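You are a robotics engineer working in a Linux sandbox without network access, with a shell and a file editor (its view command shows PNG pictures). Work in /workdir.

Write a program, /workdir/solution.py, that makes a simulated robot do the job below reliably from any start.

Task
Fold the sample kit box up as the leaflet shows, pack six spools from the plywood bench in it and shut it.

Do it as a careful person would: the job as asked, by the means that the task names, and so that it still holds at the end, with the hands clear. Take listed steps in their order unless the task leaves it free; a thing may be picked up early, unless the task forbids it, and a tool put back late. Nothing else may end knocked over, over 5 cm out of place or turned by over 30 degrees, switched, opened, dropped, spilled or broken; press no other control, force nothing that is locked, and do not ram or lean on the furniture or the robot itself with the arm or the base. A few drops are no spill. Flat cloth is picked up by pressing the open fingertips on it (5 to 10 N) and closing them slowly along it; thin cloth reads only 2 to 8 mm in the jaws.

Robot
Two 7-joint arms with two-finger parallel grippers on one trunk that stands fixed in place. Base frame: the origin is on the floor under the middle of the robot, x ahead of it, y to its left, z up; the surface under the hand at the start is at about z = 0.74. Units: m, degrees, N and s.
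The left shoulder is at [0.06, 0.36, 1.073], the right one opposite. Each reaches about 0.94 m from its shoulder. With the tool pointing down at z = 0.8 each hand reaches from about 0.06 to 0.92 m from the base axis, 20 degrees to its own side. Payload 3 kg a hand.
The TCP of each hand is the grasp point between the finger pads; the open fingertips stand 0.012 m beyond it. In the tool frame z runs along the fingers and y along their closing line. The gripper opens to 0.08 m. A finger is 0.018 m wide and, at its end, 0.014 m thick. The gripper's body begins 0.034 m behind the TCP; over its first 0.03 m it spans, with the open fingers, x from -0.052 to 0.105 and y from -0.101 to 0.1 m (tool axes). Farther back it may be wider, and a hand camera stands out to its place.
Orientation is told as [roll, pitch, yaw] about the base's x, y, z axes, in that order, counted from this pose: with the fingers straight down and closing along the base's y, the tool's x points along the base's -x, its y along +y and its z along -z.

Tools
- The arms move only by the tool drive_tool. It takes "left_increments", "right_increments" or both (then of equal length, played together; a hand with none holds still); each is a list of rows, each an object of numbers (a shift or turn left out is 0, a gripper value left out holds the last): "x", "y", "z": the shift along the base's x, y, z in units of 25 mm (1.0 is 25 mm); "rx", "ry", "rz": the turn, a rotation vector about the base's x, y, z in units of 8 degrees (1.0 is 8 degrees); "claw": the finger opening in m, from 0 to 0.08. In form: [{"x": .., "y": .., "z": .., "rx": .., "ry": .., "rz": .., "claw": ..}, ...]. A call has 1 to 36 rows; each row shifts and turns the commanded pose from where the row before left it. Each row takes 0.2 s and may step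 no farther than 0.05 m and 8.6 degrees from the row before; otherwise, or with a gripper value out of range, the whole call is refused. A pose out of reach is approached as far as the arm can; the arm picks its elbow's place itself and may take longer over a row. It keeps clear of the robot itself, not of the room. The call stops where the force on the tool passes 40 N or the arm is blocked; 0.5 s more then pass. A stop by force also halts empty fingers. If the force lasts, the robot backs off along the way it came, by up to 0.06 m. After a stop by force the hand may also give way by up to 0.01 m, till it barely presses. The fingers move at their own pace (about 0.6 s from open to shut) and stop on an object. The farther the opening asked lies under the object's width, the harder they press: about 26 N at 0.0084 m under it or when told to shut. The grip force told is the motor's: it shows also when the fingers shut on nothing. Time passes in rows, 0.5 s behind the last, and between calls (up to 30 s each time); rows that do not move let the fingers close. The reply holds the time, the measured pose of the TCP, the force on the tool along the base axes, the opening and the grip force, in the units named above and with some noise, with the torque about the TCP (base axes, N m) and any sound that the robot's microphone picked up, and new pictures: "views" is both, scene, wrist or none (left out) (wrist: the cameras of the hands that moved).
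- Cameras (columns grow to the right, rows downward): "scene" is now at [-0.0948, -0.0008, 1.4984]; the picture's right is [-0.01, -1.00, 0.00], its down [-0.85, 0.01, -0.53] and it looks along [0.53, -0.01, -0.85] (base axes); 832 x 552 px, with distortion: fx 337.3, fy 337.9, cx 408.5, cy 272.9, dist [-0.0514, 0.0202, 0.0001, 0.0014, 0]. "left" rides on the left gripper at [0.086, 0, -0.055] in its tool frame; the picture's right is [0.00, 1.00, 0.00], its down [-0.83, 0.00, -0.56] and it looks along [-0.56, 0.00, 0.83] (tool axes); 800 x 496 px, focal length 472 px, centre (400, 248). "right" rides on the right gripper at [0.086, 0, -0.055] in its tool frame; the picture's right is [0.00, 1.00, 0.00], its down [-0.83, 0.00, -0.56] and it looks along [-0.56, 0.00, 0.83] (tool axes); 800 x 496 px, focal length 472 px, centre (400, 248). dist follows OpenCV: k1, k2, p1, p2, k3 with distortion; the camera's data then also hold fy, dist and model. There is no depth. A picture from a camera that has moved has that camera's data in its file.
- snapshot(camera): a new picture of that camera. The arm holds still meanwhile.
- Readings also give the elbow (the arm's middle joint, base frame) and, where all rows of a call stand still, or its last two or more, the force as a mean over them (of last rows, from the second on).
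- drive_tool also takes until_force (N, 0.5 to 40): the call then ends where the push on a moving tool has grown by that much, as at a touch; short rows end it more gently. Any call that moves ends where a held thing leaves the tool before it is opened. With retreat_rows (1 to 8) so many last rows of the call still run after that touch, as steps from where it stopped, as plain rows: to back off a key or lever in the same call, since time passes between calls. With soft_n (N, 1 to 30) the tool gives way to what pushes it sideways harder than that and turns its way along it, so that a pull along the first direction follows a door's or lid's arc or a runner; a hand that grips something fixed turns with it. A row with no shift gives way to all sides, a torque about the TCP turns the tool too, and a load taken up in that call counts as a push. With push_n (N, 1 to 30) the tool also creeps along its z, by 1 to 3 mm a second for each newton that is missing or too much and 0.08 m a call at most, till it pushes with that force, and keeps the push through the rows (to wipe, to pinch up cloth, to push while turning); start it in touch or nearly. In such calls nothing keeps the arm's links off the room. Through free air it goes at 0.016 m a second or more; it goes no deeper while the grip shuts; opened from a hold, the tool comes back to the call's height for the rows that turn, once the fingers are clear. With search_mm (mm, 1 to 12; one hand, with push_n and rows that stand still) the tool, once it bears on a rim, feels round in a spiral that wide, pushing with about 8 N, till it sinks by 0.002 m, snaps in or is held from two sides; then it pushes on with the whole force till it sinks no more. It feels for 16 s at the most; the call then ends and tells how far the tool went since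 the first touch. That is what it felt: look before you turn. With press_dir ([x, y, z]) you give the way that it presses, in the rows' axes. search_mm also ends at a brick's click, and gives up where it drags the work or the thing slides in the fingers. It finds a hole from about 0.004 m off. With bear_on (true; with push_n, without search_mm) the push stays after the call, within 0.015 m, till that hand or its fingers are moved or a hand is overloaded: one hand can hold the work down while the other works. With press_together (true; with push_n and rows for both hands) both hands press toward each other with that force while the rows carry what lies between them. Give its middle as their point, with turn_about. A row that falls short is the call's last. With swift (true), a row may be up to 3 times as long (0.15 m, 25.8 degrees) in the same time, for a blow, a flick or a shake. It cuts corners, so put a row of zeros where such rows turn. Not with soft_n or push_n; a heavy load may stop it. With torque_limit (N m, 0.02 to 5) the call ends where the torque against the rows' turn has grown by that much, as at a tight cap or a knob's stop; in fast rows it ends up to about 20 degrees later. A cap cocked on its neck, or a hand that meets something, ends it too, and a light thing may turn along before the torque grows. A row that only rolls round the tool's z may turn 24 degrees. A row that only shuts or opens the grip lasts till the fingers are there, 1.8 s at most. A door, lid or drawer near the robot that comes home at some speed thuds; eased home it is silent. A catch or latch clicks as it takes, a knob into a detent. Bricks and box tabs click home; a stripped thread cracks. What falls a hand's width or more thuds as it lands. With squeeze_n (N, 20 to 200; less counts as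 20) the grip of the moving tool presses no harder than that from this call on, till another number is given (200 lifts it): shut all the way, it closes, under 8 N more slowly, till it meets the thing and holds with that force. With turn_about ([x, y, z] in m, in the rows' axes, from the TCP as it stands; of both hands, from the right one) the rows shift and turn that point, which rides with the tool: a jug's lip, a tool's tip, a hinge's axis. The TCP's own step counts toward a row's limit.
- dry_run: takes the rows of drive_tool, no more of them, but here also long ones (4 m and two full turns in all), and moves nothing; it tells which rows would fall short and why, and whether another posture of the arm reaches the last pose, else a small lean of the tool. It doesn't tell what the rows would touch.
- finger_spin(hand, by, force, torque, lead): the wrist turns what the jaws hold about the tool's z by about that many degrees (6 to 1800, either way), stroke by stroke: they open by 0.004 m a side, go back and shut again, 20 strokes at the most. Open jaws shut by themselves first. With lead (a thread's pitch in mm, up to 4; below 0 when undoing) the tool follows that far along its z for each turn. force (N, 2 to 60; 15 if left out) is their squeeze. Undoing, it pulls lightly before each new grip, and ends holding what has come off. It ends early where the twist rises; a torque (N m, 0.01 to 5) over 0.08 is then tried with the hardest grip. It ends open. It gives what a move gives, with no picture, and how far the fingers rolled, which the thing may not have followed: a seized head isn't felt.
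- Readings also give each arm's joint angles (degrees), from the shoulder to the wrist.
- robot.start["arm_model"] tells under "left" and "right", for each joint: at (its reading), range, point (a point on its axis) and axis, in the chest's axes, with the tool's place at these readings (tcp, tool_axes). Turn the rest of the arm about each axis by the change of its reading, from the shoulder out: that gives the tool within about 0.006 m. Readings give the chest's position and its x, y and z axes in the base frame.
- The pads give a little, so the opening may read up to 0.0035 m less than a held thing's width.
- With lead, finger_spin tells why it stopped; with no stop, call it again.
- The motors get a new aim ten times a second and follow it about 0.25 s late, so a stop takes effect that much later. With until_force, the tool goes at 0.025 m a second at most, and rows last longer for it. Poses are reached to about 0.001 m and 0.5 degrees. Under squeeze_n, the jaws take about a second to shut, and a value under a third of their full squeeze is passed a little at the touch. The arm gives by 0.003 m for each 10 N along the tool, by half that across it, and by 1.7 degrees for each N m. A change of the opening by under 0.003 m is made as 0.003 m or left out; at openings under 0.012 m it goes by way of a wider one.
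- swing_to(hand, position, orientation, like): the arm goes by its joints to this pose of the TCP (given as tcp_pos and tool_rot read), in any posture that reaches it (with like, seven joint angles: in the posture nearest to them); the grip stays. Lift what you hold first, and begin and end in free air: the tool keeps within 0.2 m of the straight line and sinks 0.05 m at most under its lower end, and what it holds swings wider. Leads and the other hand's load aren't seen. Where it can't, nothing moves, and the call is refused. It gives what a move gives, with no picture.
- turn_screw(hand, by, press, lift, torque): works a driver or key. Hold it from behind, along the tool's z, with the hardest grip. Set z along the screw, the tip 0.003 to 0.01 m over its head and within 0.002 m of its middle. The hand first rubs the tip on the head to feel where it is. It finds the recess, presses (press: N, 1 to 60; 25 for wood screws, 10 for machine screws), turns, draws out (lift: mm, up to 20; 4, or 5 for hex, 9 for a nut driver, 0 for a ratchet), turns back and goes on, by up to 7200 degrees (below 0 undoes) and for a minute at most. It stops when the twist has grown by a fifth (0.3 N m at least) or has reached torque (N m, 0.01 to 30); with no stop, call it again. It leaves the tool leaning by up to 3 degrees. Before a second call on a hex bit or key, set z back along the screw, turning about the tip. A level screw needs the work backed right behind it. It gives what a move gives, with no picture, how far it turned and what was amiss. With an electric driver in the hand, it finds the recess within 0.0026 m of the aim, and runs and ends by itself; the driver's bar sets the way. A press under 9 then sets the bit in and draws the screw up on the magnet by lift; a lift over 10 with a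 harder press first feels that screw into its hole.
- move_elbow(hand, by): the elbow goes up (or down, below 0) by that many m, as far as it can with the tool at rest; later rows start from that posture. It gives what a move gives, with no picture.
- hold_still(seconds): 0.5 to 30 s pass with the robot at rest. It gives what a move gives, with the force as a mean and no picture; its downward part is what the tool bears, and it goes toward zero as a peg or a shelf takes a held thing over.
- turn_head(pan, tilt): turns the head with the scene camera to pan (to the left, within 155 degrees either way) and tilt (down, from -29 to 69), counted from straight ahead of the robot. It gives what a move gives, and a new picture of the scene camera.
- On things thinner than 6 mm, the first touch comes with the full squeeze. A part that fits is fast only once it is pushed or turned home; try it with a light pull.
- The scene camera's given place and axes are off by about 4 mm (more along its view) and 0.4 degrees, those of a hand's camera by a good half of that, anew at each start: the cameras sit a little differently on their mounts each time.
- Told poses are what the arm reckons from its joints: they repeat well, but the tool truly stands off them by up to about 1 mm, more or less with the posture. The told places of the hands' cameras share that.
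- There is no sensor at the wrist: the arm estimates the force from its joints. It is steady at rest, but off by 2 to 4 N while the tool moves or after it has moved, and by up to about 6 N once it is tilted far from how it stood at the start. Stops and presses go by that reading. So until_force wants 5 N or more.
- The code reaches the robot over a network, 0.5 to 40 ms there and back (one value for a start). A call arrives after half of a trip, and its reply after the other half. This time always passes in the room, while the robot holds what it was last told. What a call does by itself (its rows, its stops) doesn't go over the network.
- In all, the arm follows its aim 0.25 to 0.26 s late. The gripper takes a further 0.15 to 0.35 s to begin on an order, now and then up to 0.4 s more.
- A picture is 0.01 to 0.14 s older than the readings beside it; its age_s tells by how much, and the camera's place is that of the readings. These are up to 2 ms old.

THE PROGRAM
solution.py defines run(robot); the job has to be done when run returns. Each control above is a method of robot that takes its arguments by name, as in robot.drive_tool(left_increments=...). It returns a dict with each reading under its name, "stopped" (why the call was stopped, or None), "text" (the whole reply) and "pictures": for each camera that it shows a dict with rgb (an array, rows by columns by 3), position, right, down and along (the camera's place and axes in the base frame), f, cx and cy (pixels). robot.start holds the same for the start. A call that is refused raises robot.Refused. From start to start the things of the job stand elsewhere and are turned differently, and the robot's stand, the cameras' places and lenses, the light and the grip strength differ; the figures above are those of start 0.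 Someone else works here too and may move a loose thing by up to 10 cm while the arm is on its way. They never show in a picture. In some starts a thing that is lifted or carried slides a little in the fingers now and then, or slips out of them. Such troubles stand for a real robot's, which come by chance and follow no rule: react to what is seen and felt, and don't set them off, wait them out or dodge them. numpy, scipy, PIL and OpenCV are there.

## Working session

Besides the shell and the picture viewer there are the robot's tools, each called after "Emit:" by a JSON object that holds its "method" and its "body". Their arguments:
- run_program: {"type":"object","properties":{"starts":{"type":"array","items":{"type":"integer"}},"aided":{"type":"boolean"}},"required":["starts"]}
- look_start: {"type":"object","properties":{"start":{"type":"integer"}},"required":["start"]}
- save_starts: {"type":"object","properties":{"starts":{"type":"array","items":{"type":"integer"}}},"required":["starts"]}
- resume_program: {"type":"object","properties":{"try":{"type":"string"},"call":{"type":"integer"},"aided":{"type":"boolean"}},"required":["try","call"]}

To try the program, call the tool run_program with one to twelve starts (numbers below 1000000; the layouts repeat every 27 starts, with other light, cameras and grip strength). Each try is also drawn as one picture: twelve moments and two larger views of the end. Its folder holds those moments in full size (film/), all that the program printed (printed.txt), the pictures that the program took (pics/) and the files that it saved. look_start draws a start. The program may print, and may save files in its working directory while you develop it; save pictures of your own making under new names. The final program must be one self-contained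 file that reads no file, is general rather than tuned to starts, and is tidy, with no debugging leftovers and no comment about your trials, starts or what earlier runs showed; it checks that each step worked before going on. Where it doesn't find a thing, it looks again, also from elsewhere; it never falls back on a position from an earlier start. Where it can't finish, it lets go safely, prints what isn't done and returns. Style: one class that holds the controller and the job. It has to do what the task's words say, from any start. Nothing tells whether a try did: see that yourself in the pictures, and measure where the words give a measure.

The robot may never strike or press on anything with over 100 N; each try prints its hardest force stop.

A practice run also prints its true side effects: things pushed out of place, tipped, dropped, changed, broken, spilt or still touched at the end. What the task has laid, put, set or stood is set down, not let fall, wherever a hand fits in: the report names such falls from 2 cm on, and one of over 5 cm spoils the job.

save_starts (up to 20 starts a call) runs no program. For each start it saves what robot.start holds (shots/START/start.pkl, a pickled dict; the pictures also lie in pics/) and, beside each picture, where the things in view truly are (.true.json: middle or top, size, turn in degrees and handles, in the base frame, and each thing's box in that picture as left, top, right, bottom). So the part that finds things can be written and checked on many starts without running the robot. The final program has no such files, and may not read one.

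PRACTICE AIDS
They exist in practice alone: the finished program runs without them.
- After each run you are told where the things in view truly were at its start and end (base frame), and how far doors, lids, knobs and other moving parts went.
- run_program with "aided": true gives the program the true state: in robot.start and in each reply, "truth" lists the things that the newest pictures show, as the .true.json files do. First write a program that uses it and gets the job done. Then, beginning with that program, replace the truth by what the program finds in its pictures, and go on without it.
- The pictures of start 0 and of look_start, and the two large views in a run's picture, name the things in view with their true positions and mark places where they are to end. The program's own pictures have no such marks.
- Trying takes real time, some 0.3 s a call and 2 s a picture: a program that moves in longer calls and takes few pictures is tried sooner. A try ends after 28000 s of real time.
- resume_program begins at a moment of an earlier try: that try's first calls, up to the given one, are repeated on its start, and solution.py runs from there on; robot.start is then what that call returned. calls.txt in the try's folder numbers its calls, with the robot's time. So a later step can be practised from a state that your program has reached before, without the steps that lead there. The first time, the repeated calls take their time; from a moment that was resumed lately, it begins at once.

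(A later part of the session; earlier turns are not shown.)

Emit:
{"method": "run_program", "body": {"starts": [14,15,16,17,18,19,20,21,22,23,24,25], "aided": false}}

```text
start 14: the program ran to its end; ended at 922 s after 509 calls; force stops 1, the hardest at 40 N; side effects: none; picture: runs/060_start14/film.png
truly, at the start (base frame, m): sample kit box middle [0.49, -0.072, 0.741], turned -92.0 degrees; spool middle [0.462, -0.285, 0.752], turned 44.0 degrees; sample kit box inside top [0.492, -0.073, 0.743], turned -92.0 degrees; spool middle [0.375, 0.148, 0.752], turned -69.0 degrees; spool middle [0.508, 0.247, 0.752], turned -93.0 degrees; spool middle [0.42, -0.39, 0.752], turned 39.0 degrees; spool middle [0.449, 0.147, 0.752], turned -63.0 degrees; spool middle [0.35, -0.287, 0.752], turned -47.0 degrees; sample kit box left back ear middle [0.586, 0.04, 0.741], turned to 0.0 degrees (shut 90.0, open 0.0); sample kit box left side middle [0.493, 0.043, 0.741], turned to 0.0 degrees (shut 90.0, open 0.0); sample kit box left front ear middle [0.398, 0.046, 0.741], turned to -0.0 degrees (shut 90.0, open 0.0); sample kit box left lid wing middle [0.677, 0.028, 0.741], turned to 0.0 degrees (shut 90.0, open 0.0); sample kit box back wall middle [0.583, -0.075, 0.741], turned to -0.0 degrees (shut 90.0, open 0.0); sample kit box lid middle [0.671, -0.078, 0.741], turned to 0.0 degrees (shut 90.0, open 0.0); sample kit box front wall middle [0.397, -0.07, 0.741], turned to -0.0 degrees (shut 90.0, open 0.0); sample kit box right back ear middle [0.579, -0.191, 0.741], turned to 0.0 degrees (shut 90.0, open 0.0)
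truly, at the end (base frame, m): sample kit box middle [0.463, -0.08, 0.741], turned -110.0 degrees; sample kit box inside top [0.464, -0.081, 0.743], turned -110.0 degrees; sample kit box left side middle [0.495, 0.008, 0.763], turned to 89.6 degrees (shut 90.0, open 0.0); sample kit box right back ear middle [0.504, -0.169, 0.763], turned to 89.4 degrees (shut 90.0, open 0.0); sample kit box right side middle [0.431, -0.169, 0.763], turned to 89.7 degrees (shut 90.0, open 0.0); sample kit box left lid wing middle [0.497, 0.001, 0.765], turned to 96.1 degrees (shut 90.0, open 0.0); sample kit box right lid wing middle [0.437, -0.164, 0.765], turned to 96.8 degrees (shut 90.0, open 0.0); sample kit box left front ear middle [0.421, 0.006, 0.763], turned to 89.5 degrees (shut 90.0, open 0.0); sample kit box wall top middle [0.398, -0.057, 0.785], turned to 87.3 degrees (shut 90.0, open 0.0); sample kit box lid middle [0.469, -0.083, 0.781], turned to 94.7 degrees (shut 90.0, open 0.0); sample kit box back wall middle [0.531, -0.105, 0.763], turned to 88.1 degrees (shut 90.0, open 0.0); sample kit box inner wall middle [0.402, -0.058, 0.764], turned to 91.8 degrees (shut 90.0, open 0.0); sample kit box front wall middle [0.395, -0.056, 0.763], turned to 89.3 degrees (shut 90.0, open 0.0); sample kit box lid flap middle [0.406, -0.06, 0.761], turned to 85.0 degrees (shut 90.0, open 0.0)
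truly, parts that move: sample kit box left back ear turns from 90 (shut) to 0 (open) degrees: 0 at the start, -12.9 to 149.5 on the way, 89.4 at the end; sample kit box left side turns from 90 (shut) to 0 (open) degrees: 0 at the start, 0 to 146.5 on the way, 89.6 at the end; sample kit box left front ear turns from 90 (shut) to 0 (open) degrees: -0 at the start, -27.9 to 149.7 on the way, 89.5 at the end; sample kit box left lid wing turns from 90 (shut) to 0 (open) degrees: 0 at the start, 0 to 164.4 on the way, 96.1 at the end; sample kit box back wall turns from 90 (shut) to 0 (open) degrees: -0 at the start, -0.5 to 90.6 on the way, 88.1 at the end; sample kit box lid turns from 90 (shut) to 0 (open) degrees: 0 at the start, -1.8 to 94.7 on the way, 94.7 at the end; sample kit box front wall turns from 90 (shut) to 0 (open) degrees: -0 at the start, -0 to 90.9 on the way, 89.3 at the end; sample kit box right back ear turns from 90 (shut) to 0 (open) degrees: 0 at the start, -13.1 to 149.9 on the way, 89.4 at the end
rolling the front in: the pictures do not show the box as it should be
folding the flap: stopped in row 2 (left hand): the force on the tool passed its limit at 40 N 
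While carrying a spool: stopped in row 12 (right hand): the held thing left the tool; the commanded pose is now the measured one
packing spool 5: the spool has slipped out of the grip
The box is folded, packed and shut.
end call 509 t922 cpu86

start 15: the program ran to its end; ended at 837 s after 467 calls; force stops 1, the hardest at 40 N; side effects: none; picture: runs/060_start15/film.png
truly, at the start (base frame, m): sample kit box middle [0.479, -0.138, 0.741], turned -98.0 degrees; spool middle [0.423, -0.343, 0.752], turned -11.0 degrees; sample kit box inside top [0.481, -0.139, 0.743], turned -98.0 degrees; spool middle [0.487, 0.196, 0.752], turned -31.0 degrees; spool middle [0.346, 0.051, 0.752], turned -128.0 degrees; spool middle [0.589, -0.337, 0.752], turned 19.0 degrees; spool middle [0.565, -0.443, 0.752], turned 40.0 degrees; spool middle [0.594, 0.082, 0.752], turned -7.0 degrees; sample kit box right back ear middle [0.554, -0.266, 0.741], turned to 0.0 degrees (shut 90.0, open 0.0); sample kit box right side middle [0.463, -0.253, 0.741], turned to 0.0 degrees (shut 90.0, open 0.0); sample kit box left back ear middle [0.588, -0.037, 0.741], turned to 0.0 degrees (shut 90.0, open 0.0); sample kit box left side middle [0.496, -0.024, 0.741], turned to 0.0 degrees (shut 90.0, open 0.0); sample kit box right front ear middle [0.368, -0.239, 0.741], turned to -0.0 degrees (shut 90.0, open 0.0); sample kit box right lid wing middle [0.646, -0.269, 0.741], turned to 0.0 degrees (shut 90.0, open 0.0); sample kit box left lid wing middle [0.677, -0.06, 0.741], turned to 0.0 degrees (shut 90.0, open 0.0); sample kit box left front ear middle [0.402, -0.01, 0.741], turned to -0.0 degrees (shut 90.0, open 0.0)
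truly, at the end (base frame, m): sample kit box middle [0.473, -0.144, 0.741], turned -97.0 degrees; sample kit box inside top [0.475, -0.145, 0.743], turned -97.0 degrees; sample kit box left side middle [0.484, -0.051, 0.763], turned to 89.5 degrees (shut 90.0, open 0.0); sample kit box left lid wing middle [0.488, -0.055, 0.766], turned to 87.5 degrees (shut 90.0, open 0.0); sample kit box right side middle [0.462, -0.238, 0.763], turned to 89.7 degrees (shut 90.0, open 0.0); sample kit box right lid wing middle [0.468, -0.234, 0.766], turned to 90.5 degrees (shut 90.0, open 0.0); sample kit box wall top middle [0.405, -0.137, 0.785], turned to 89.1 degrees (shut 90.0, open 0.0); sample kit box lid middle [0.48, -0.145, 0.782], turned to 94.9 degrees (shut 90.0, open 0.0); sample kit box inner wall middle [0.409, -0.137, 0.764], turned to 89.9 degrees (shut 90.0, open 0.0); sample kit box lid flap middle [0.413, -0.138, 0.763], turned to 84.7 degrees (shut 90.0, open 0.0); sample kit box back wall middle [0.545, -0.153, 0.763], turned to 87.2 degrees (shut 90.0, open 0.0); sample kit box front wall middle [0.402, -0.136, 0.763], turned to 89.3 degrees (shut 90.0, open 0.0)
truly, parts that move: sample kit box right back ear turns from 90 (shut) to 0 (open) degrees: 0 at the start, -19.7 to 149.7 on the way, 89.3 at the end; sample kit box right side turns from 90 (shut) to 0 (open) degrees: 0 at the start, 0 to 149.8 on the way, 89.7 at the end; sample kit box left back ear turns from 90 (shut) to 0 (open) degrees: 0 at the start, -13 to 149.5 on the way, 89.3 at the end; sample kit box left side turns from 90 (shut) to 0 (open) degrees: 0 at the start, 0 to 146.4 on the way, 89.5 at the end; sample kit box right front ear turns from 90 (shut) to 0 (open) degrees: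 -0 at the start, -42 to 149.7 on the way, 89.5 at the end; sample kit box right lid wing turns from 90 (shut) to 0 (open) degrees: 0 at the start, 0 to 159.7 on the way, 90.5 at the end; sample kit box left lid wing turns from 90 (shut) to 0 (open) degrees: 0 at the start, 0 to 154.4 on the way, 87.5 at the end; sample kit box left front ear turns from 90 (shut) to 0 (open) degrees: -0 at the start, -27.9 to 150.1 on the way, 89.5 at the end
While carrying a spool: stopped in row 9 (right hand): the held thing left the tool; the commanded pose is now the measured one
packing spool 2: the spool has slipped out of the grip
While carrying a spool: stopped in row 4 (left hand): the held thing left the tool; the commanded pose is now the measured one
packing spool 4: the spool has slipped out of the grip
The box is folded, packed and shut.
end call 467 t837 cpu88

start 16: the program ran to its end; ended at 885 s after 489 calls; force stops 2, the hardest at 40 N; side effects: none; picture: runs/060_start16/film.png
truly, at the start (base frame, m): sample kit box middle [0.491, -0.001, 0.741], turned -92.0 degrees; spool middle [0.386, -0.223, 0.752], turned -17.0 degrees; sample kit box inside top [0.493, -0.001, 0.743], turned -92.0 degrees; spool middle [0.523, 0.318, 0.752], turned -89.0 degrees; spool middle [0.337, 0.209, 0.752], turned -84.0 degrees; spool middle [0.606, 0.25, 0.752], turned -58.0 degrees; spool middle [0.644, -0.185, 0.752], turned 16.0 degrees; spool middle [0.536, -0.275, 0.752], turned 25.0 degrees; sample kit box left side middle [0.496, 0.115, 0.741], turned to 0.0 degrees (shut 90.0, open 0.0); sample kit box left front ear middle [0.401, 0.119, 0.741], turned to -0.0 degrees (shut 90.0, open 0.0); sample kit box left back ear middle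 [0.588, 0.111, 0.741], turned to 0.0 degrees (shut 90.0, open 0.0); sample kit box right back ear middle [0.579, -0.12, 0.741], turned to 0.0 degrees (shut 90.0, open 0.0); sample kit box right lid wing middle [0.671, -0.114, 0.741], turned to 0.0 degrees (shut 90.0, open 0.0); sample kit box right side middle [0.487, -0.116, 0.741], turned to 0.0 degrees (shut 90.0, open 0.0); sample kit box left lid wing middle [0.679, 0.098, 0.741], turned to 0.0 degrees (shut 90.0, open 0.0); sample kit box front wall middle [0.398, 0.003, 0.741], turned to -0.0 degrees (shut 90.0, open 0.0)
truly, at the end (base frame, m): sample kit box middle [0.487, -0.007, 0.741], turned -92.0 degrees; sample kit box inside top [0.489, -0.007, 0.743], turned -92.0 degrees; sample kit box right side middle [0.484, -0.102, 0.763], turned to 89.6 degrees (shut 90.0, open 0.0); sample kit box left side middle [0.49, 0.087, 0.763], turned to 89.6 degrees (shut 90.0, open 0.0); sample kit box right lid wing middle [0.489, -0.096, 0.765], turned to 92.4 degrees (shut 90.0, open 0.0); sample kit box left lid wing middle [0.494, 0.081, 0.765], turned to 91.8 degrees (shut 90.0, open 0.0); sample kit box lid middle [0.494, -0.008, 0.782], turned to 95.2 degrees (shut 90.0, open 0.0); sample kit box wall top middle [0.418, -0.005, 0.785], turned to 88.1 degrees (shut 90.0, open 0.0); sample kit box inner wall middle [0.422, -0.006, 0.764], turned to 90.9 degrees (shut 90.0, open 0.0); sample kit box lid flap middle [0.427, -0.006, 0.762], turned to 84.3 degrees (shut 90.0, open 0.0); sample kit box back wall middle [0.559, -0.009, 0.763], turned to 87.2 degrees (shut 90.0, open 0.0); sample kit box front wall middle [0.415, -0.005, 0.763], turned to 89.3 degrees (shut 90.0, open 0.0)
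truly, parts that move: sample kit box left side turns from 90 (shut) to 0 (open) degrees: 0 at the start, 0 to 146.5 on the way, 89.6 at the end; sample kit box left front ear turns from 90 (shut) to 0 (open) degrees: -0 at the start, -27.9 to 149.9 on the way, 89.5 at the end; sample kit box left back ear turns from 90 (shut) to 0 (open) degrees: 0 at the start, -12.8 to 149.3 on the way, 89.4 at the end; sample kit box right back ear turns from 90 (shut) to 0 (open) degrees: 0 at the start, -14.7 to 150.1 on the way, 89.4 at the end; sample kit box right lid wing turns from 90 (shut) to 0 (open) degrees: 0 at the start, 0 to 161.9 on the way, 92.4 at the end; sample kit box right side turns from 90 (shut) to 0 (open) degrees: 0 at the start, 0 to 147.5 on the way, 89.6 at the end; sample kit box left lid wing turns from 90 (shut) to 0 (open) degrees: 0 at the start, 0 to 161.3 on the way, 91.8 at the end; sample kit box front wall turns from 90 (shut) to 0 (open) degrees: -0 at the start, -0 to 91 on the way, 89.3 at the end
While carrying a spool: stopped in row 9 (left hand): the held thing left the tool; the commanded pose is now the measured one
packing spool 3: the spool has slipped out of the grip
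While carrying a spool: stopped in row 4 (left hand): the held thing left the tool; the commanded pose is now the measured one
packing spool 4: the spool has slipped out of the grip
While carrying a spool: stopped in row 4 (left hand): the held thing left the tool; the commanded pose is now the measured one
packing spool 6: the spool has slipped out of the grip
The box is folded, packed and shut.
end call 489 t885 cpu89

start 17: the program ran to its end; ended at 813 s after 422 calls; force stops 0; side effects: none; picture: runs/060_start17/film.png
truly, at the start (base frame, m): sample kit box middle [0.459, -0.172, 0.741], turned -78.0 degrees; spool middle [0.336, -0.353, 0.752], turned -25.0 degrees; sample kit box inside top [0.461, -0.172, 0.743], turned -78.0 degrees; spool middle [0.339, 0.046, 0.752], turned -86.0 degrees; spool middle [0.469, -0.364, 0.752], turned 28.0 degrees; spool middle [0.485, -0.446, 0.752], turned 25.0 degrees; spool middle [0.554, 0.075, 0.752], turned -56.0 degrees; spool middle [0.426, 0.095, 0.752], turned -28.0 degrees; sample kit box left lid wing middle [0.618, -0.032, 0.741], turned to 0.0 degrees (shut 90.0, open 0.0); sample kit box left back ear middle [0.527, -0.041, 0.741], turned to 0.0 degrees (shut 90.0, open 0.0); sample kit box right side middle [0.482, -0.286, 0.741], turned to 0.0 degrees (shut 90.0, open 0.0); sample kit box right front ear middle [0.389, -0.304, 0.741], turned to -0.0 degrees (shut 90.0, open 0.0); sample kit box lid middle [0.637, -0.136, 0.741], turned to 0.0 degrees (shut 90.0, open 0.0); sample kit box left side middle [0.436, -0.059, 0.741], turned to 0.0 degrees (shut 90.0, open 0.0); sample kit box back wall middle [0.551, -0.154, 0.741], turned to -0.0 degrees (shut 90.0, open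 0.0); sample kit box lid flap middle [0.719, -0.119, 0.741], turned to 0.0 degrees (shut 90.0, open 0.0)
truly, at the end (base frame, m): sample kit box middle [0.452, -0.176, 0.741], turned -80.0 degrees; sample kit box inside top [0.454, -0.176, 0.743], turned -80.0 degrees; sample kit box right side middle [0.469, -0.269, 0.763], turned to 89.6 degrees (shut 90.0, open 0.0); sample kit box left side middle [0.436, -0.084, 0.763], turned to 89.6 degrees (shut 90.0, open 0.0); sample kit box right lid wing middle [0.473, -0.263, 0.765], turned to 91.3 degrees (shut 90.0, open 0.0); sample kit box left lid wing middle [0.442, -0.089, 0.765], turned to 96.6 degrees (shut 90.0, open 0.0); sample kit box lid middle [0.459, -0.175, 0.782], turned to 95.2 degrees (shut 90.0, open 0.0); sample kit box wall top middle [0.385, -0.188, 0.785], turned to 87.7 degrees (shut 90.0, open 0.0); sample kit box back wall middle [0.524, -0.164, 0.763], turned to 87.2 degrees (shut 90.0, open 0.0); sample kit box inner wall middle [0.389, -0.188, 0.764], turned to 91.3 degrees (shut 90.0, open 0.0); sample kit box lid flap middle [0.393, -0.187, 0.761], turned to 84.3 degrees (shut 90.0, open 0.0); sample kit box front wall middle [0.382, -0.189, 0.763], turned to 89.3 degrees (shut 90.0, open 0.0); box leaflet middle [0.878, -0.034, 0.873], turned -87.0 degrees
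truly, parts that move: sample kit box left lid wing turns from 90 (shut) to 0 (open) degrees: 0 at the start, 0 to 165.2 on the way, 96.6 at the end; sample kit box left back ear turns from 90 (shut) to 0 (open) degrees: 0 at the start, -13 to 149.3 on the way, 89.3 at the end; sample kit box right side turns from 90 (shut) to 0 (open) degrees: 0 at the start, 0 to 146.3 on the way, 89.6 at the end; sample kit box right front ear turns from 90 (shut) to 0 (open) degrees: -0 at the start, -27.9 to 148 on the way, 89.5 at the end; sample kit box lid turns from 90 (shut) to 0 (open) degrees: 0 at the start, -0.3 to 95.2 on the way, 95.2 at the end; sample kit box left side turns from 90 (shut) to 0 (open) degrees: 0 at the start, 0 to 146.6 on the way, 89.6 at the end; sample kit box back wall turns from 90 (shut) to 0 (open) degrees: -0 at the start, -0.7 to 90.6 on the way, 87.2 at the end; sample kit box lid flap turns from 90 (shut) to 0 (open) degrees: 0 at the start, 0 to 114.3 on the way, 84.3 at the end
packing spool 3: a pose was out of reach
The box is folded, packed and shut.
end call 422 t813 cpu85

start 18: the program ran to its end; ended at 818 s after 430 calls; force stops 0; side effects: none; picture: runs/060_start18/film.png
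truly, at the start (base frame, m): sample kit box middle [0.391, -0.028, 0.741], turned -102.0 degrees; spool middle [0.258, -0.327, 0.752], turned 18.0 degrees; sample kit box inside top [0.392, -0.028, 0.743], turned -102.0 degrees; spool middle [0.459, 0.286, 0.752], turned -91.0 degrees; spool middle [0.421, 0.213, 0.752], turned -33.0 degrees; spool middle [0.266, 0.153, 0.752], turned -53.0 degrees; spool middle [0.538, -0.249, 0.752], turned 51.0 degrees; spool middle [0.252, -0.222, 0.752], turned -10.0 degrees; sample kit box right lid wing middle [0.548, -0.17, 0.741], turned to 0.0 degrees (shut 90.0, open 0.0); sample kit box left lid wing middle [0.593, 0.037, 0.741], turned to 0.0 degrees (shut 90.0, open 0.0); sample kit box left back ear middle [0.506, 0.066, 0.741], turned to 0.0 degrees (shut 90.0, open 0.0); sample kit box right back ear middle [0.457, -0.16, 0.741], turned to 0.0 degrees (shut 90.0, open 0.0); box leaflet middle [0.786, -0.031, 0.873], turned -89.0 degrees; sample kit box lid flap middle [0.649, -0.084, 0.741], turned to 0.0 degrees (shut 90.0, open 0.0); sample kit box lid middle [0.568, -0.066, 0.741], turned to 0.0 degrees (shut 90.0, open 0.0); sample kit box left side middle [0.415, 0.086, 0.741], turned to 0.0 degrees (shut 90.0, open 0.0)
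truly, at the end (base frame, m): sample kit box middle [0.386, -0.022, 0.741], turned -103.0 degrees; sample kit box inside top [0.387, -0.022, 0.743], turned -103.0 degrees; sample kit box right back ear middle [0.436, -0.105, 0.763], turned to 89.3 degrees (shut 90.0, open 0.0); sample kit box left side middle [0.407, 0.07, 0.763], turned to 89.6 degrees (shut 90.0, open 0.0); sample kit box left lid wing middle [0.411, 0.063, 0.766], turned to 93.4 degrees (shut 90.0, open 0.0); sample kit box right lid wing middle [0.37, -0.109, 0.766], turned to 92.1 degrees (shut 90.0, open 0.0); sample kit box right side middle [0.364, -0.113, 0.763], turned to 89.9 degrees (shut 90.0, open 0.0); sample kit box back wall middle [0.456, -0.038, 0.763], turned to 87.2 degrees (shut 90.0, open 0.0); sample kit box lid middle [0.392, -0.023, 0.782], turned to 95.1 degrees (shut 90.0, open 0.0); sample kit box wall top middle [0.319, -0.006, 0.785], turned to 90.1 degrees (shut 90.0, open 0.0); sample kit box lid flap middle [0.327, -0.008, 0.762], turned to 84.5 degrees (shut 90.0, open 0.0); sample kit box inner wall middle [0.323, -0.007, 0.763], turned to 89.0 degrees (shut 90.0, open 0.0); sample kit box front wall middle [0.316, -0.005, 0.763], turned to 89.3 degrees (shut 90.0, open 0.0); box leaflet middle [0.786, -0.031, 0.873], turned -89.0 degrees
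truly, parts that move: sample kit box right lid wing turns from 90 (shut) to 0 (open) degrees: 0 at the start, 0 to 158 on the way, 92.1 at the end; sample kit box left lid wing turns from 90 (shut) to 0 (open) degrees: 0 at the start, 0 to 167 on the way, 93.4 at the end; sample kit box left back ear turns from 90 (shut) to 0 (open) degrees: 0 at the start, -12.8 to 150 on the way, 89.3 at the end; sample kit box right back ear turns from 90 (shut) to 0 (open) degrees: 0 at the start, -20.5 to 149.3 on the way, 89.3 at the end; sample kit box lid flap turns from 90 (shut) to 0 (open) degrees: 0 at the start, 0 to 112.2 on the way, 84.5 at the end; sample kit box lid turns from 90 (shut) to 0 (open) degrees: 0 at the start, -0.4 to 95.1 on the way, 95.1 at the end; sample kit box left side turns from 90 (shut) to 0 (open) degrees: 0 at the start, 0 to 146.3 on the way, 89.6 at the end; sample kit box right side turns from 90 (shut) to 0 (open) degrees: 0 at the start, 0 to 150.3 on the way, 89.9 at the end
packing spool 6: a pose was out of reach
The box is folded, packed and shut.
end call 430 t818 cpu83

start 19: the program ran to its end; ended at 800 s after 445 calls; force stops 3, the hardest at 40 N; side effects: none; picture: runs/060_start19/film.png
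truly, at the start (base frame, m): sample kit box middle [0.468, 0.022, 0.741], turned -105.0 degrees; spool middle [0.414, -0.192, 0.752], turned -33.0 degrees; sample kit box inside top [0.47, 0.021, 0.743], turned -105.0 degrees; spool middle [0.33, 0.231, 0.752], turned -65.0 degrees; spool middle [0.543, 0.224, 0.752], turned -24.0 degrees; spool middle [0.577, -0.19, 0.752], turned 62.0 degrees; spool middle [0.446, 0.284, 0.752], turned -44.0 degrees; spool middle [0.518, -0.284, 0.752], turned -11.0 degrees; sample kit box left back ear middle [0.587, 0.11, 0.741], turned to 0.0 degrees (shut 90.0, open 0.0); sample kit box left side middle [0.498, 0.134, 0.741], turned to 0.0 degrees (shut 90.0, open 0.0); sample kit box left lid wing middle [0.673, 0.077, 0.741], turned to 0.0 degrees (shut 90.0, open 0.0); sample kit box left front ear middle [0.405, 0.158, 0.741], turned to -0.0 degrees (shut 90.0, open 0.0); sample kit box back wall middle [0.558, -0.002, 0.741], turned to -0.0 degrees (shut 90.0, open 0.0); sample kit box right back ear middle [0.528, -0.113, 0.741], turned to 0.0 degrees (shut 90.0, open 0.0); sample kit box right lid wing middle [0.619, -0.127, 0.741], turned to 0.0 degrees (shut 90.0, open 0.0); sample kit box right side middle [0.438, -0.09, 0.741], turned to 0.0 degrees (shut 90.0, open 0.0)
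truly, at the end (base frame, m): sample kit box middle [0.473, 0.028, 0.741], turned -109.0 degrees; sample kit box inside top [0.475, 0.027, 0.743], turned -109.0 degrees; sample kit box left side middle [0.504, 0.117, 0.763], turned to 89.5 degrees (shut 90.0, open 0.0); sample kit box right side middle [0.443, -0.062, 0.763], turned to 89.5 degrees (shut 90.0, open 0.0); sample kit box right lid wing middle [0.449, -0.057, 0.766], turned to 97.3 degrees (shut 90.0, open 0.0); sample kit box right back ear middle [0.515, -0.061, 0.763], turned to 89.3 degrees (shut 90.0, open 0.0); sample kit box left lid wing middle [0.506, 0.108, 0.766], turned to 98.4 degrees (shut 90.0, open 0.0); sample kit box left front ear middle [0.43, 0.113, 0.763], turned to 89.5 degrees (shut 90.0, open 0.0); sample kit box wall top middle [0.408, 0.05, 0.785], turned to 84.7 degrees (shut 90.0, open 0.0); sample kit box lid middle [0.48, 0.025, 0.782], turned to 94.8 degrees (shut 90.0, open 0.0); sample kit box inner wall middle [0.412, 0.049, 0.764], turned to 94.3 degrees (shut 90.0, open 0.0); sample kit box back wall middle [0.542, 0.004, 0.763], turned to 87.5 degrees (shut 90.0, open 0.0); sample kit box front wall middle [0.405, 0.051, 0.763], turned to 89.3 degrees (shut 90.0, open 0.0); sample kit box lid flap middle [0.416, 0.047, 0.762], turned to 84.8 degrees (shut 90.0, open 0.0)
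truly, parts that move: sample kit box left back ear turns from 90 (shut) to 0 (open) degrees: 0 at the start, -12.9 to 149.9 on the way, 89.3 at the end; sample kit box left side turns from 90 (shut) to 0 (open) degrees: 0 at the start, 0 to 146.5 on the way, 89.5 at the end; sample kit box left lid wing turns from 90 (shut) to 0 (open) degrees: 0 at the start, 0 to 167.9 on the way, 98.4 at the end; sample kit box left front ear turns from 90 (shut) to 0 (open) degrees: -0 at the start, -27.9 to 150 on the way, 89.5 at the end; sample kit box back wall turns from 90 (shut) to 0 (open) degrees: -0 at the start, -0.7 to 90.6 on the way, 87.5 at the end; sample kit box right back ear turns from 90 (shut) to 0 (open) degrees: 0 at the start, -12.9 to 149.6 on the way, 89.3 at the end; sample kit box right lid wing turns from 90 (shut) to 0 (open) degrees: 0 at the start, 0 to 166.3 on the way, 97.3 at the end; sample kit box right side turns from 90 (shut) to 0 (open) degrees: 0 at the start, 0 to 146.5 on the way, 89.5 at the end
While carrying a spool: stopped in row 4 (left hand): the held thing left the tool; the commanded pose is now the measured one
packing spool 5: the spool has slipped out of the grip
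The box is folded, packed and shut.
end call 445 t799 cpu81

start 20: the program ran to its end; ended at 878 s after 469 calls; force stops 2, the hardest at 40 N; side effects: none; picture: runs/060_start20/film.png
truly, at the start (base frame, m): sample kit box middle [0.384, 0.015, 0.741], turned -99.0 degrees; spool middle [0.295, -0.173, 0.752], turned 12.0 degrees; sample kit box inside top [0.385, 0.014, 0.743], turned -99.0 degrees; spool middle [0.348, 0.303, 0.752], turned -45.0 degrees; spool middle [0.443, -0.215, 0.752], turned 11.0 degrees; spool middle [0.443, 0.236, 0.752], turned -45.0 degrees; spool middle [0.353, -0.311, 0.752], turned 2.0 degrees; spool middle [0.264, 0.266, 0.752], turned -118.0 degrees; sample kit box left back ear middle [0.493, 0.114, 0.741], turned to 0.0 degrees (shut 90.0, open 0.0); sample kit box right lid wing middle [0.549, -0.118, 0.741], turned to 0.0 degrees (shut 90.0, open 0.0); sample kit box left side middle [0.402, 0.129, 0.741], turned to 0.0 degrees (shut 90.0, open 0.0); sample kit box left lid wing middle [0.582, 0.091, 0.741], turned to 0.0 degrees (shut 90.0, open 0.0); sample kit box right back ear middle [0.458, -0.114, 0.741], turned to 0.0 degrees (shut 90.0, open 0.0); sample kit box left front ear middle [0.307, 0.143, 0.741], turned to -0.0 degrees (shut 90.0, open 0.0); sample kit box lid flap middle [0.646, -0.026, 0.741], turned to 0.0 degrees (shut 90.0, open 0.0); sample kit box back wall middle [0.476, 0.0, 0.741], turned to -0.0 degrees (shut 90.0, open 0.0)
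truly, at the end (base frame, m): sample kit box middle [0.348, -0.012, 0.741], turned -90.0 degrees; sample kit box inside top [0.349, -0.012, 0.743], turned -90.0 degrees; sample kit box right back ear middle [0.417, -0.081, 0.763], turned to 89.4 degrees (shut 90.0, open 0.0); sample kit box left back ear middle [0.416, 0.058, 0.763], turned to 89.3 degrees (shut 90.0, open 0.0); sample kit box right lid wing middle [0.353, -0.1, 0.766], turned to 93.9 degrees (shut 90.0, open 0.0); sample kit box right side middle [0.348, -0.106, 0.763], turned to 89.5 degrees (shut 90.0, open 0.0); sample kit box left lid wing middle [0.352, 0.076, 0.766], turned to 96.0 degrees (shut 90.0, open 0.0); sample kit box left side middle [0.347, 0.082, 0.763], turned to 89.5 degrees (shut 90.0, open 0.0); sample kit box back wall middle [0.42, -0.011, 0.763], turned to 87.2 degrees (shut 90.0, open 0.0); sample kit box lid middle [0.355, -0.012, 0.782], turned to 94.9 degrees (shut 90.0, open 0.0); sample kit box wall top middle [0.279, -0.012, 0.785], turned to 89.4 degrees (shut 90.0, open 0.0); sample kit box lid flap middle [0.288, -0.012, 0.762], turned to 84.7 degrees (shut 90.0, open 0.0); sample kit box inner wall middle [0.283, -0.012, 0.763], turned to 89.6 degrees (shut 90.0, open 0.0); sample kit box front wall middle [0.276, -0.012, 0.763], turned to 89.3 degrees (shut 90.0, open 0.0); box leaflet middle [0.784, 0.06, 0.873], turned -89.0 degrees
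truly, parts that move: sample kit box left back ear turns from 90 (shut) to 0 (open) degrees: 0 at the start, -39.7 to 149.3 on the way, 89.3 at the end; sample kit box right lid wing turns from 90 (shut) to 0 (open) degrees: 0 at the start, 0 to 161.2 on the way, 93.9 at the end; sample kit box left side turns from 90 (shut) to 0 (open) degrees: 0 at the start, 0 to 149.3 on the way, 89.5 at the end; sample kit box left lid wing turns from 90 (shut) to 0 (open) degrees: 0 at the start, 0 to 165.7 on the way, 96 at the end; sample kit box right back ear turns from 90 (shut) to 0 (open) degrees: 0 at the start, -12.8 to 150.1 on the way, 89.4 at the end; sample kit box left front ear turns from 90 (shut) to 0 (open) degrees: -0 at the start, -39.7 to 89.5 on the way, 89.5 at the end; sample kit box lid flap turns from 90 (shut) to 0 (open) degrees: 0 at the start, 0 to 112.5 on the way, 84.7 at the end; sample kit box back wall turns from 90 (shut) to 0 (open) degrees: -0 at the start, -1.1 to 90.6 on the way, 87.2 at the end
The box is folded, packed and shut.
end call 469 t878 cpu79

start 21: the program ran to its end; ended at 808 s after 437 calls; force stops 0; side effects: none; picture: runs/060_start21/film.png
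truly, at the start (base frame, m): sample kit box middle [0.424, -0.079, 0.741], turned -98.0 degrees; spool middle [0.366, 0.193, 0.752], turned -80.0 degrees; sample kit box inside top [0.425, -0.079, 0.743], turned -98.0 degrees; spool middle [0.333, -0.309, 0.752], turned 4.0 degrees; spool middle [0.359, 0.101, 0.752], turned -83.0 degrees; spool middle [0.56, 0.141, 0.752], turned -37.0 degrees; spool middle [0.354, -0.399, 0.752], turned 33.0 degrees; spool middle [0.495, -0.306, 0.752], turned 0.0 degrees; sample kit box left side middle [0.439, 0.036, 0.741], turned to 0.0 degrees (shut 90.0, open 0.0); sample kit box left front ear middle [0.344, 0.048, 0.741], turned to -0.0 degrees (shut 90.0, open 0.0); sample kit box right back ear middle [0.5, -0.206, 0.741], turned to 0.0 degrees (shut 90.0, open 0.0); sample kit box left back ear middle [0.531, 0.023, 0.741], turned to 0.0 degrees (shut 90.0, open 0.0); sample kit box right side middle [0.408, -0.194, 0.741], turned to 0.0 degrees (shut 90.0, open 0.0); sample kit box front wall middle [0.331, -0.067, 0.741], turned to -0.0 degrees (shut 90.0, open 0.0); sample kit box right lid wing middle [0.592, -0.208, 0.741], turned to 0.0 degrees (shut 90.0, open 0.0); sample kit box wall top middle [0.307, -0.063, 0.741], turned to -0.0 degrees (shut 90.0, open 0.0)
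truly, at the end (base frame, m): sample kit box middle [0.414, -0.081, 0.741], turned -96.0 degrees; sample kit box inside top [0.416, -0.081, 0.743], turned -96.0 degrees; sample kit box left side middle [0.424, 0.012, 0.763], turned to 89.6 degrees (shut 90.0, open 0.0); sample kit box left lid wing middle [0.428, 0.006, 0.765], turned to 95.1 degrees (shut 90.0, open 0.0); sample kit box right side middle [0.404, -0.175, 0.763], turned to 90.1 degrees (shut 90.0, open 0.0); sample kit box right lid wing middle [0.409, -0.169, 0.765], turned to 94.4 degrees (shut 90.0, open 0.0); sample kit box right back ear middle [0.475, -0.158, 0.763], turned to 89.4 degrees (shut 90.0, open 0.0); sample kit box lid middle [0.421, -0.082, 0.781], turned to 95.0 degrees (shut 90.0, open 0.0); sample kit box back wall middle [0.486, -0.089, 0.763], turned to 87.6 degrees (shut 90.0, open 0.0); sample kit box wall top middle [0.346, -0.074, 0.785], turned to 90.3 degrees (shut 90.0, open 0.0); sample kit box inner wall middle [0.35, -0.074, 0.763], turned to 88.8 degrees (shut 90.0, open 0.0); sample kit box lid flap middle [0.354, -0.075, 0.761], turned to 84.6 degrees (shut 90.0, open 0.0); sample kit box front wall middle [0.342, -0.074, 0.763], turned to 89.3 degrees (shut 90.0, open 0.0)
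truly, parts that move: sample kit box left side turns from 90 (shut) to 0 (open) degrees: 0 at the start, 0 to 148.3 on the way, 89.6 at the end; sample kit box left front ear turns from 90 (shut) to 0 (open) degrees: -0 at the start, -36 to 149.8 on the way, 89.5 at the end; sample kit box right back ear turns from 90 (shut) to 0 (open) degrees: 0 at the start, -17.8 to 149.5 on the way, 89.4 at the end; sample kit box left back ear turns from 90 (shut) to 0 (open) degrees: 0 at the start, -35.9 to 149.7 on the way, 89.4 at the end; sample kit box right side turns from 90 (shut) to 0 (open) degrees: 0 at the start, 0 to 148.9 on the way, 90.1 at the end; sample kit box front wall turns from 90 (shut) to 0 (open) degrees: -0 at the start, -0 to 90.8 on the way, 89.3 at the end; sample kit box right lid wing turns from 90 (shut) to 0 (open) degrees: 0 at the start, 0 to 161.2 on the way, 94.4 at the end; sample kit box wall top turns from 90 (shut) to 0 (open) degrees: -0 at the start, -0 to 98.3 on the way, 90.3 at the end
The box is folded, packed and shut.
end call 437 t807 cpu76

start 22: the program ran to its end; ended at 815 s after 430 calls; force stops 1, the hardest at 40 N; side effects: none; picture: runs/060_start22/film.png
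truly, at the start (base frame, m): sample kit box middle [0.409, -0.092, 0.742], turned -77.0 degrees; spool middle [0.386, 0.25, 0.752], turned -87.0 degrees; sample kit box inside top [0.411, -0.091, 0.743], turned -77.0 degrees; spool middle [0.302, 0.147, 0.752], turned -94.0 degrees; spool middle [0.324, -0.322, 0.752], turned 3.0 degrees; spool middle [0.406, -0.341, 0.752], turned 64.0 degrees; spool middle [0.483, -0.382, 0.752], turned 41.0 degrees; spool middle [0.578, 0.098, 0.752], turned -48.0 degrees; sample kit box right side middle [0.436, -0.204, 0.742], turned to 0.0 degrees (shut 90.0, open 0.0); sample kit box right front ear middle [0.343, -0.226, 0.742], turned to 0.0 degrees (shut 90.0, open 0.0); sample kit box right back ear middle [0.526, -0.183, 0.742], turned to 0.0 degrees (shut 90.0, open 0.0); sample kit box front wall middle [0.319, -0.113, 0.741], turned to 0.0 degrees (shut 90.0, open 0.0); sample kit box wall top middle [0.294, -0.119, 0.741], turned to 0.0 degrees (shut 90.0, open 0.0); sample kit box inner wall middle [0.271, -0.124, 0.741], turned to 0.0 degrees (shut 90.0, open 0.0); sample kit box right lid wing middle [0.613, -0.152, 0.741], turned to 0.0 degrees (shut 90.0, open 0.0); sample kit box back wall middle [0.5, -0.07, 0.742], turned to -0.0 degrees (shut 90.0, open 0.0)
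truly, at the end (base frame, m): sample kit box middle [0.407, -0.094, 0.741], turned -80.0 degrees; sample kit box inside top [0.408, -0.093, 0.743], turned -80.0 degrees; sample kit box right side middle [0.423, -0.186, 0.763], turned to 89.6 degrees (shut 90.0, open 0.0); sample kit box right lid wing middle [0.427, -0.18, 0.766], turned to 93.5 degrees (shut 90.0, open 0.0); sample kit box left back ear middle [0.462, -0.013, 0.763], turned to 89.3 degrees (shut 90.0, open 0.0); sample kit box left lid wing middle [0.397, -0.006, 0.766], turned to 94.9 degrees (shut 90.0, open 0.0); sample kit box left side middle [0.391, -0.001, 0.763], turned to 89.6 degrees (shut 90.0, open 0.0); sample kit box back wall middle [0.478, -0.081, 0.763], turned to 87.2 degrees (shut 90.0, open 0.0); sample kit box lid middle [0.414, -0.092, 0.782], turned to 95.0 degrees (shut 90.0, open 0.0); sample kit box wall top middle [0.339, -0.105, 0.785], turned to 89.6 degrees (shut 90.0, open 0.0); sample kit box lid flap middle [0.348, -0.104, 0.762], turned to 84.5 degrees (shut 90.0, open 0.0); sample kit box inner wall middle [0.343, -0.105, 0.763], turned to 89.5 degrees (shut 90.0, open 0.0); sample kit box front wall middle [0.336, -0.106, 0.763], turned to 89.3 degrees (shut 90.0, open 0.0)
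truly, parts that move: sample kit box right side turns from 90 (shut) to 0 (open) degrees: 0 at the start, 0 to 149.5 on the way, 89.6 at the end; sample kit box right front ear turns from 90 (shut) to 0 (open) degrees: 0 at the start, -40.6 to 149.8 on the way, 89.5 at the end; sample kit box right back ear turns from 90 (shut) to 0 (open) degrees: 0 at the start, -40.6 to 149.7 on the way, 89.3 at the end; sample kit box front wall turns from 90 (shut) to 0 (open) degrees: 0 at the start, 0 to 91 on the way, 89.3 at the end; sample kit box wall top turns from 90 (shut) to 0 (open) degrees: 0 at the start, 0 to 98.3 on the way, 89.6 at the end; sample kit box inner wall turns from 90 (shut) to 0 (open) degrees: 0 at the start, 0 to 108.9 on the way, 89.5 at the end; sample kit box right lid wing turns from 90 (shut) to 0 (open) degrees: 0 at the start, 0 to 160.8 on the way, 93.5 at the end; sample kit box back wall turns from 90 (shut) to 0 (open) degrees: -0 at the start, -1.6 to 90.6 on the way, 87.2 at the end
packing spool 3: the spool is not in the grip
The box is folded, packed and shut.
end call 430 t815 cpu86

start 23: the program ran to its end; ended at 827 s after 442 calls; force stops 0; side effects: none; picture: runs/060_start23/film.png
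truly, at the start (base frame, m): sample kit box middle [0.45, 0.061, 0.741], turned -110.0 degrees; spool middle [0.458, 0.317, 0.752], turned -48.0 degrees; sample kit box inside top [0.452, 0.06, 0.743], turned -110.0 degrees; spool middle [0.338, -0.191, 0.752], turned 18.0 degrees; spool middle [0.548, -0.212, 0.752], turned 66.0 degrees; spool middle [0.49, 0.234, 0.752], turned -51.0 degrees; spool middle [0.454, -0.283, 0.752], turned -21.0 degrees; spool middle [0.315, 0.261, 0.752], turned -106.0 degrees; sample kit box left side middle [0.49, 0.169, 0.741], turned to 0.0 degrees (shut 90.0, open 0.0); sample kit box left back ear middle [0.577, 0.137, 0.741], turned to 0.0 degrees (shut 90.0, open 0.0); sample kit box left front ear middle [0.4, 0.202, 0.741], turned to -0.0 degrees (shut 90.0, open 0.0); sample kit box right lid wing middle [0.586, -0.102, 0.741], turned to 0.0 degrees (shut 90.0, open 0.0); sample kit box right back ear middle [0.497, -0.079, 0.741], turned to 0.0 degrees (shut 90.0, open 0.0); sample kit box left lid wing middle [0.659, 0.097, 0.741], turned to 0.0 degrees (shut 90.0, open 0.0); sample kit box right side middle [0.41, -0.048, 0.741], turned to 0.0 degrees (shut 90.0, open 0.0); sample kit box lid middle [0.62, -0.002, 0.741], turned to 0.0 degrees (shut 90.0, open 0.0)
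truly, at the end (base frame, m): sample kit box middle [0.437, 0.053, 0.741], turned -105.0 degrees; sample kit box inside top [0.439, 0.052, 0.743], turned -105.0 degrees; sample kit box left side middle [0.461, 0.144, 0.763], turned to 89.5 degrees (shut 90.0, open 0.0); sample kit box left lid wing middle [0.464, 0.138, 0.766], turned to 92.4 degrees (shut 90.0, open 0.0); sample kit box right back ear middle [0.486, -0.032, 0.763], turned to 89.3 degrees (shut 90.0, open 0.0); sample kit box right lid wing middle [0.42, -0.033, 0.766], turned to 95.7 degrees (shut 90.0, open 0.0); sample kit box right side middle [0.414, -0.038, 0.763], turned to 89.5 degrees (shut 90.0, open 0.0); sample kit box wall top middle [0.371, 0.07, 0.785], turned to 81.2 degrees (shut 90.0, open 0.0); sample kit box lid middle [0.444, 0.051, 0.782], turned to 94.7 degrees (shut 90.0, open 0.0); sample kit box back wall middle [0.508, 0.035, 0.763], turned to 87.4 degrees (shut 90.0, open 0.0); sample kit box inner wall middle [0.375, 0.069, 0.764], turned to 97.7 degrees (shut 90.0, open 0.0); sample kit box lid flap middle [0.379, 0.068, 0.762], turned to 84.9 degrees (shut 90.0, open 0.0); sample kit box front wall middle [0.368, 0.071, 0.763], turned to 89.4 degrees (shut 90.0, open 0.0)
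truly, parts that move: sample kit box left side turns from 90 (shut) to 0 (open) degrees: 0 at the start, 0 to 146.4 on the way, 89.5 at the end; sample kit box left back ear turns from 90 (shut) to 0 (open) degrees: 0 at the start, -12.8 to 149.4 on the way, 89.3 at the end; sample kit box left front ear turns from 90 (shut) to 0 (open) degrees: -0 at the start, -27.9 to 149.4 on the way, 89.5 at the end; sample kit box right lid wing turns from 90 (shut) to 0 (open) degrees: 0 at the start, 0 to 162.9 on the way, 95.7 at the end; sample kit box right back ear turns from 90 (shut) to 0 (open) degrees: 0 at the start, -12.5 to 149.5 on the way, 89.3 at the end; sample kit box left lid wing turns from 90 (shut) to 0 (open) degrees: 0 at the start, 0 to 166.3 on the way, 92.4 at the end; sample kit box right side turns from 90 (shut) to 0 (open) degrees: 0 at the start, 0 to 146 on the way, 89.5 at the end; sample kit box lid turns from 90 (shut) to 0 (open) degrees: 0 at the start, -1.6 to 94.7 on the way, 94.7 at the end
The box is folded, packed and shut.
end call 442 t827 cpu78

start 24: the program ran to its end; ended at 777 s after 420 calls; force stops 0; side effects: none; picture: runs/060_start24/film.png
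truly, at the start (base frame, m): sample kit box middle [0.453, -0.022, 0.741], turned -67.0 degrees; spool middle [0.399, -0.329, 0.752], turned -25.0 degrees; sample kit box inside top [0.455, -0.021, 0.743], turned -67.0 degrees; spool middle [0.446, 0.196, 0.752], turned -19.0 degrees; spool middle [0.374, -0.224, 0.752], turned -16.0 degrees; spool middle [0.296, 0.17, 0.752], turned -61.0 degrees; spool middle [0.522, -0.226, 0.752], turned 39.0 degrees; spool middle [0.552, 0.239, 0.752], turned -95.0 degrees; sample kit box left lid wing middle [0.581, 0.148, 0.741], turned to 0.0 degrees (shut 90.0, open 0.0); sample kit box left back ear middle [0.493, 0.121, 0.741], turned to 0.0 degrees (shut 90.0, open 0.0); sample kit box left side middle [0.408, 0.084, 0.741], turned to 0.0 degrees (shut 90.0, open 0.0); sample kit box lid middle [0.62, 0.05, 0.741], turned to 0.0 degrees (shut 90.0, open 0.0); sample kit box back wall middle [0.539, 0.015, 0.741], turned to -0.0 degrees (shut 90.0, open 0.0); sample kit box lid flap middle [0.697, 0.082, 0.741], turned to 0.0 degrees (shut 90.0, open 0.0); sample kit box left front ear middle [0.32, 0.047, 0.741], turned to -0.0 degrees (shut 90.0, open 0.0); sample kit box right back ear middle [0.584, -0.091, 0.741], turned to 0.0 degrees (shut 90.0, open 0.0)
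truly, at the end (base frame, m): sample kit box middle [0.448, -0.022, 0.741], turned -69.0 degrees; sample kit box inside top [0.45, -0.021, 0.743], turned -69.0 degrees; sample kit box right side middle [0.482, -0.11, 0.763], turned to 89.6 degrees (shut 90.0, open 0.0); sample kit box left back ear middle [0.486, 0.068, 0.763], turned to 89.3 degrees (shut 90.0, open 0.0); sample kit box right lid wing middle [0.485, -0.103, 0.766], turned to 90.8 degrees (shut 90.0, open 0.0); sample kit box left lid wing middle [0.42, 0.062, 0.766], turned to 93.0 degrees (shut 90.0, open 0.0); sample kit box left side middle [0.414, 0.066, 0.763], turned to 89.6 degrees (shut 90.0, open 0.0); sample kit box right front ear middle [0.408, -0.109, 0.763], turned to 89.5 degrees (shut 90.0, open 0.0); sample kit box wall top middle [0.384, -0.047, 0.785], turned to 88.8 degrees (shut 90.0, open 0.0); sample kit box back wall middle [0.516, 0.004, 0.763], turned to 87.2 degrees (shut 90.0, open 0.0); sample kit box lid middle [0.455, -0.019, 0.782], turned to 95.0 degrees (shut 90.0, open 0.0); sample kit box inner wall middle [0.388, -0.045, 0.764], turned to 90.3 degrees (shut 90.0, open 0.0); sample kit box front wall middle [0.381, -0.048, 0.763], turned to 89.3 degrees (shut 90.0, open 0.0); sample kit box lid flap middle [0.392, -0.044, 0.762], turned to 84.5 degrees (shut 90.0, open 0.0)
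truly, parts that move: sample kit box left lid wing turns from 90 (shut) to 0 (open) degrees: 0 at the start, 0 to 159.9 on the way, 93 at the end; sample kit box left back ear turns from 90 (shut) to 0 (open) degrees: 0 at the start, -12.8 to 149.7 on the way, 89.3 at the end; sample kit box left side turns from 90 (shut) to 0 (open) degrees: 0 at the start, 0 to 146.3 on the way, 89.6 at the end; sample kit box lid turns from 90 (shut) to 0 (open) degrees: 0 at the start, -0.5 to 95 on the way, 95 at the end; sample kit box back wall turns from 90 (shut) to 0 (open) degrees: -0 at the start, -1.4 to 90.6 on the way, 87.2 at the end; sample kit box lid flap turns from 90 (shut) to 0 (open) degrees: 0 at the start, 0 to 107.1 on the way, 84.5 at the end; sample kit box left front ear turns from 90 (shut) to 0 (open) degrees: -0 at the start, -27.9 to 150.2 on the way, 89.5 at the end; sample kit box right back ear turns from 90 (shut) to 0 (open) degrees: 0 at the start, -12.7 to 149.8 on the way, 89.3 at the end
The box is folded, packed and shut.
end call 420 t777 cpu73

start 25: the program ran to its end; ended at 824 s after 439 calls; force stops 2, the hardest at 40 N; side effects: none; picture: runs/060_start25/film.png
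truly, at the start (base frame, m): sample kit box middle [0.38, -0.05, 0.741], turned -82.0 degrees; spool middle [0.382, 0.252, 0.752], turned -51.0 degrees; sample kit box inside top [0.381, -0.05, 0.743], turned -82.0 degrees; spool middle [0.509, -0.29, 0.752], turned 15.0 degrees; spool middle [0.42, 0.15, 0.752], turned -20.0 degrees; spool middle [0.299, -0.304, 0.752], turned -21.0 degrees; spool middle [0.428, -0.311, 0.752], turned 10.0 degrees; spool middle [0.301, 0.179, 0.752], turned -67.0 degrees; sample kit box left lid wing middle [0.546, 0.081, 0.741], turned to 0.0 degrees (shut 90.0, open 0.0); sample kit box left back ear middle [0.454, 0.078, 0.741], turned to 0.0 degrees (shut 90.0, open 0.0); sample kit box lid middle [0.559, -0.024, 0.741], turned to 0.0 degrees (shut 90.0, open 0.0); sample kit box lid flap middle [0.642, -0.011, 0.741], turned to 0.0 degrees (shut 90.0, open 0.0); sample kit box right back ear middle [0.488, -0.151, 0.741], turned to 0.0 degrees (shut 90.0, open 0.0); sample kit box right side middle [0.396, -0.164, 0.741], turned to 0.0 degrees (shut 90.0, open 0.0); sample kit box back wall middle [0.472, -0.036, 0.741], turned to -0.0 degrees (shut 90.0, open 0.0); sample kit box left side middle [0.363, 0.065, 0.741], turned to 0.0 degrees (shut 90.0, open 0.0)
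truly, at the end (base frame, m): sample kit box middle [0.384, -0.058, 0.741], turned -79.0 degrees; sample kit box inside top [0.385, -0.058, 0.743], turned -79.0 degrees; sample kit box left back ear middle [0.438, 0.023, 0.763], turned to 89.3 degrees (shut 90.0, open 0.0); sample kit box right side middle [0.401, -0.15, 0.763], turned to 90.0 degrees (shut 90.0, open 0.0); sample kit box right lid wing middle [0.405, -0.143, 0.766], turned to 98.2 degrees (shut 90.0, open 0.0); sample kit box left lid wing middle [0.372, 0.029, 0.766], turned to 96.5 degrees (shut 90.0, open 0.0); sample kit box left side middle [0.366, 0.035, 0.763], turned to 89.5 degrees (shut 90.0, open 0.0); sample kit box back wall middle [0.455, -0.044, 0.763], turned to 87.2 degrees (shut 90.0, open 0.0); sample kit box lid middle [0.391, -0.057, 0.782], turned to 94.9 degrees (shut 90.0, open 0.0); sample kit box wall top middle [0.316, -0.071, 0.785], turned to 83.8 degrees (shut 90.0, open 0.0); sample kit box lid flap middle [0.325, -0.069, 0.762], turned to 84.6 degrees (shut 90.0, open 0.0); sample kit box inner wall middle [0.32, -0.07, 0.764], turned to 95.2 degrees (shut 90.0, open 0.0); sample kit box front wall middle [0.313, -0.071, 0.763], turned to 89.3 degrees (shut 90.0, open 0.0); box leaflet middle [0.789, -0.08, 0.873], turned -90.0 degrees
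truly, parts that move: sample kit box left lid wing turns from 90 (shut) to 0 (open) degrees: 0 at the start, 0 to 164.7 on the way, 96.5 at the end; sample kit box left back ear turns from 90 (shut) to 0 (open) degrees: 0 at the start, -28.2 to 150.1 on the way, 89.3 at the end; sample kit box lid turns from 90 (shut) to 0 (open) degrees: 0 at the start, -0.2 to 94.9 on the way, 94.9 at the end; sample kit box lid flap turns from 90 (shut) to 0 (open) degrees: 0 at the start, 0 to 111.4 on the way, 84.6 at the end; sample kit box right back ear turns from 90 (shut) to 0 (open) degrees: 0 at the start, -45.7 to 149.4 on the way, 89.4 at the end; sample kit box right side turns from 90 (shut) to 0 (open) degrees: 0 at the start, -0.1 to 150.8 on the way, 90 at the end; sample kit box back wall turns from 90 (shut) to 0 (open) degrees: -0 at the start, -1.2 to 90.6 on the way, 87.2 at the end; sample kit box left side turns from 90 (shut) to 0 (open) degrees: 0 at the start, 0 to 146.6 on the way, 89.5 at the end
packing spool 2: the spool is not in the grip
The box is folded, packed and shut.
end call 439 t824 cpu84
```

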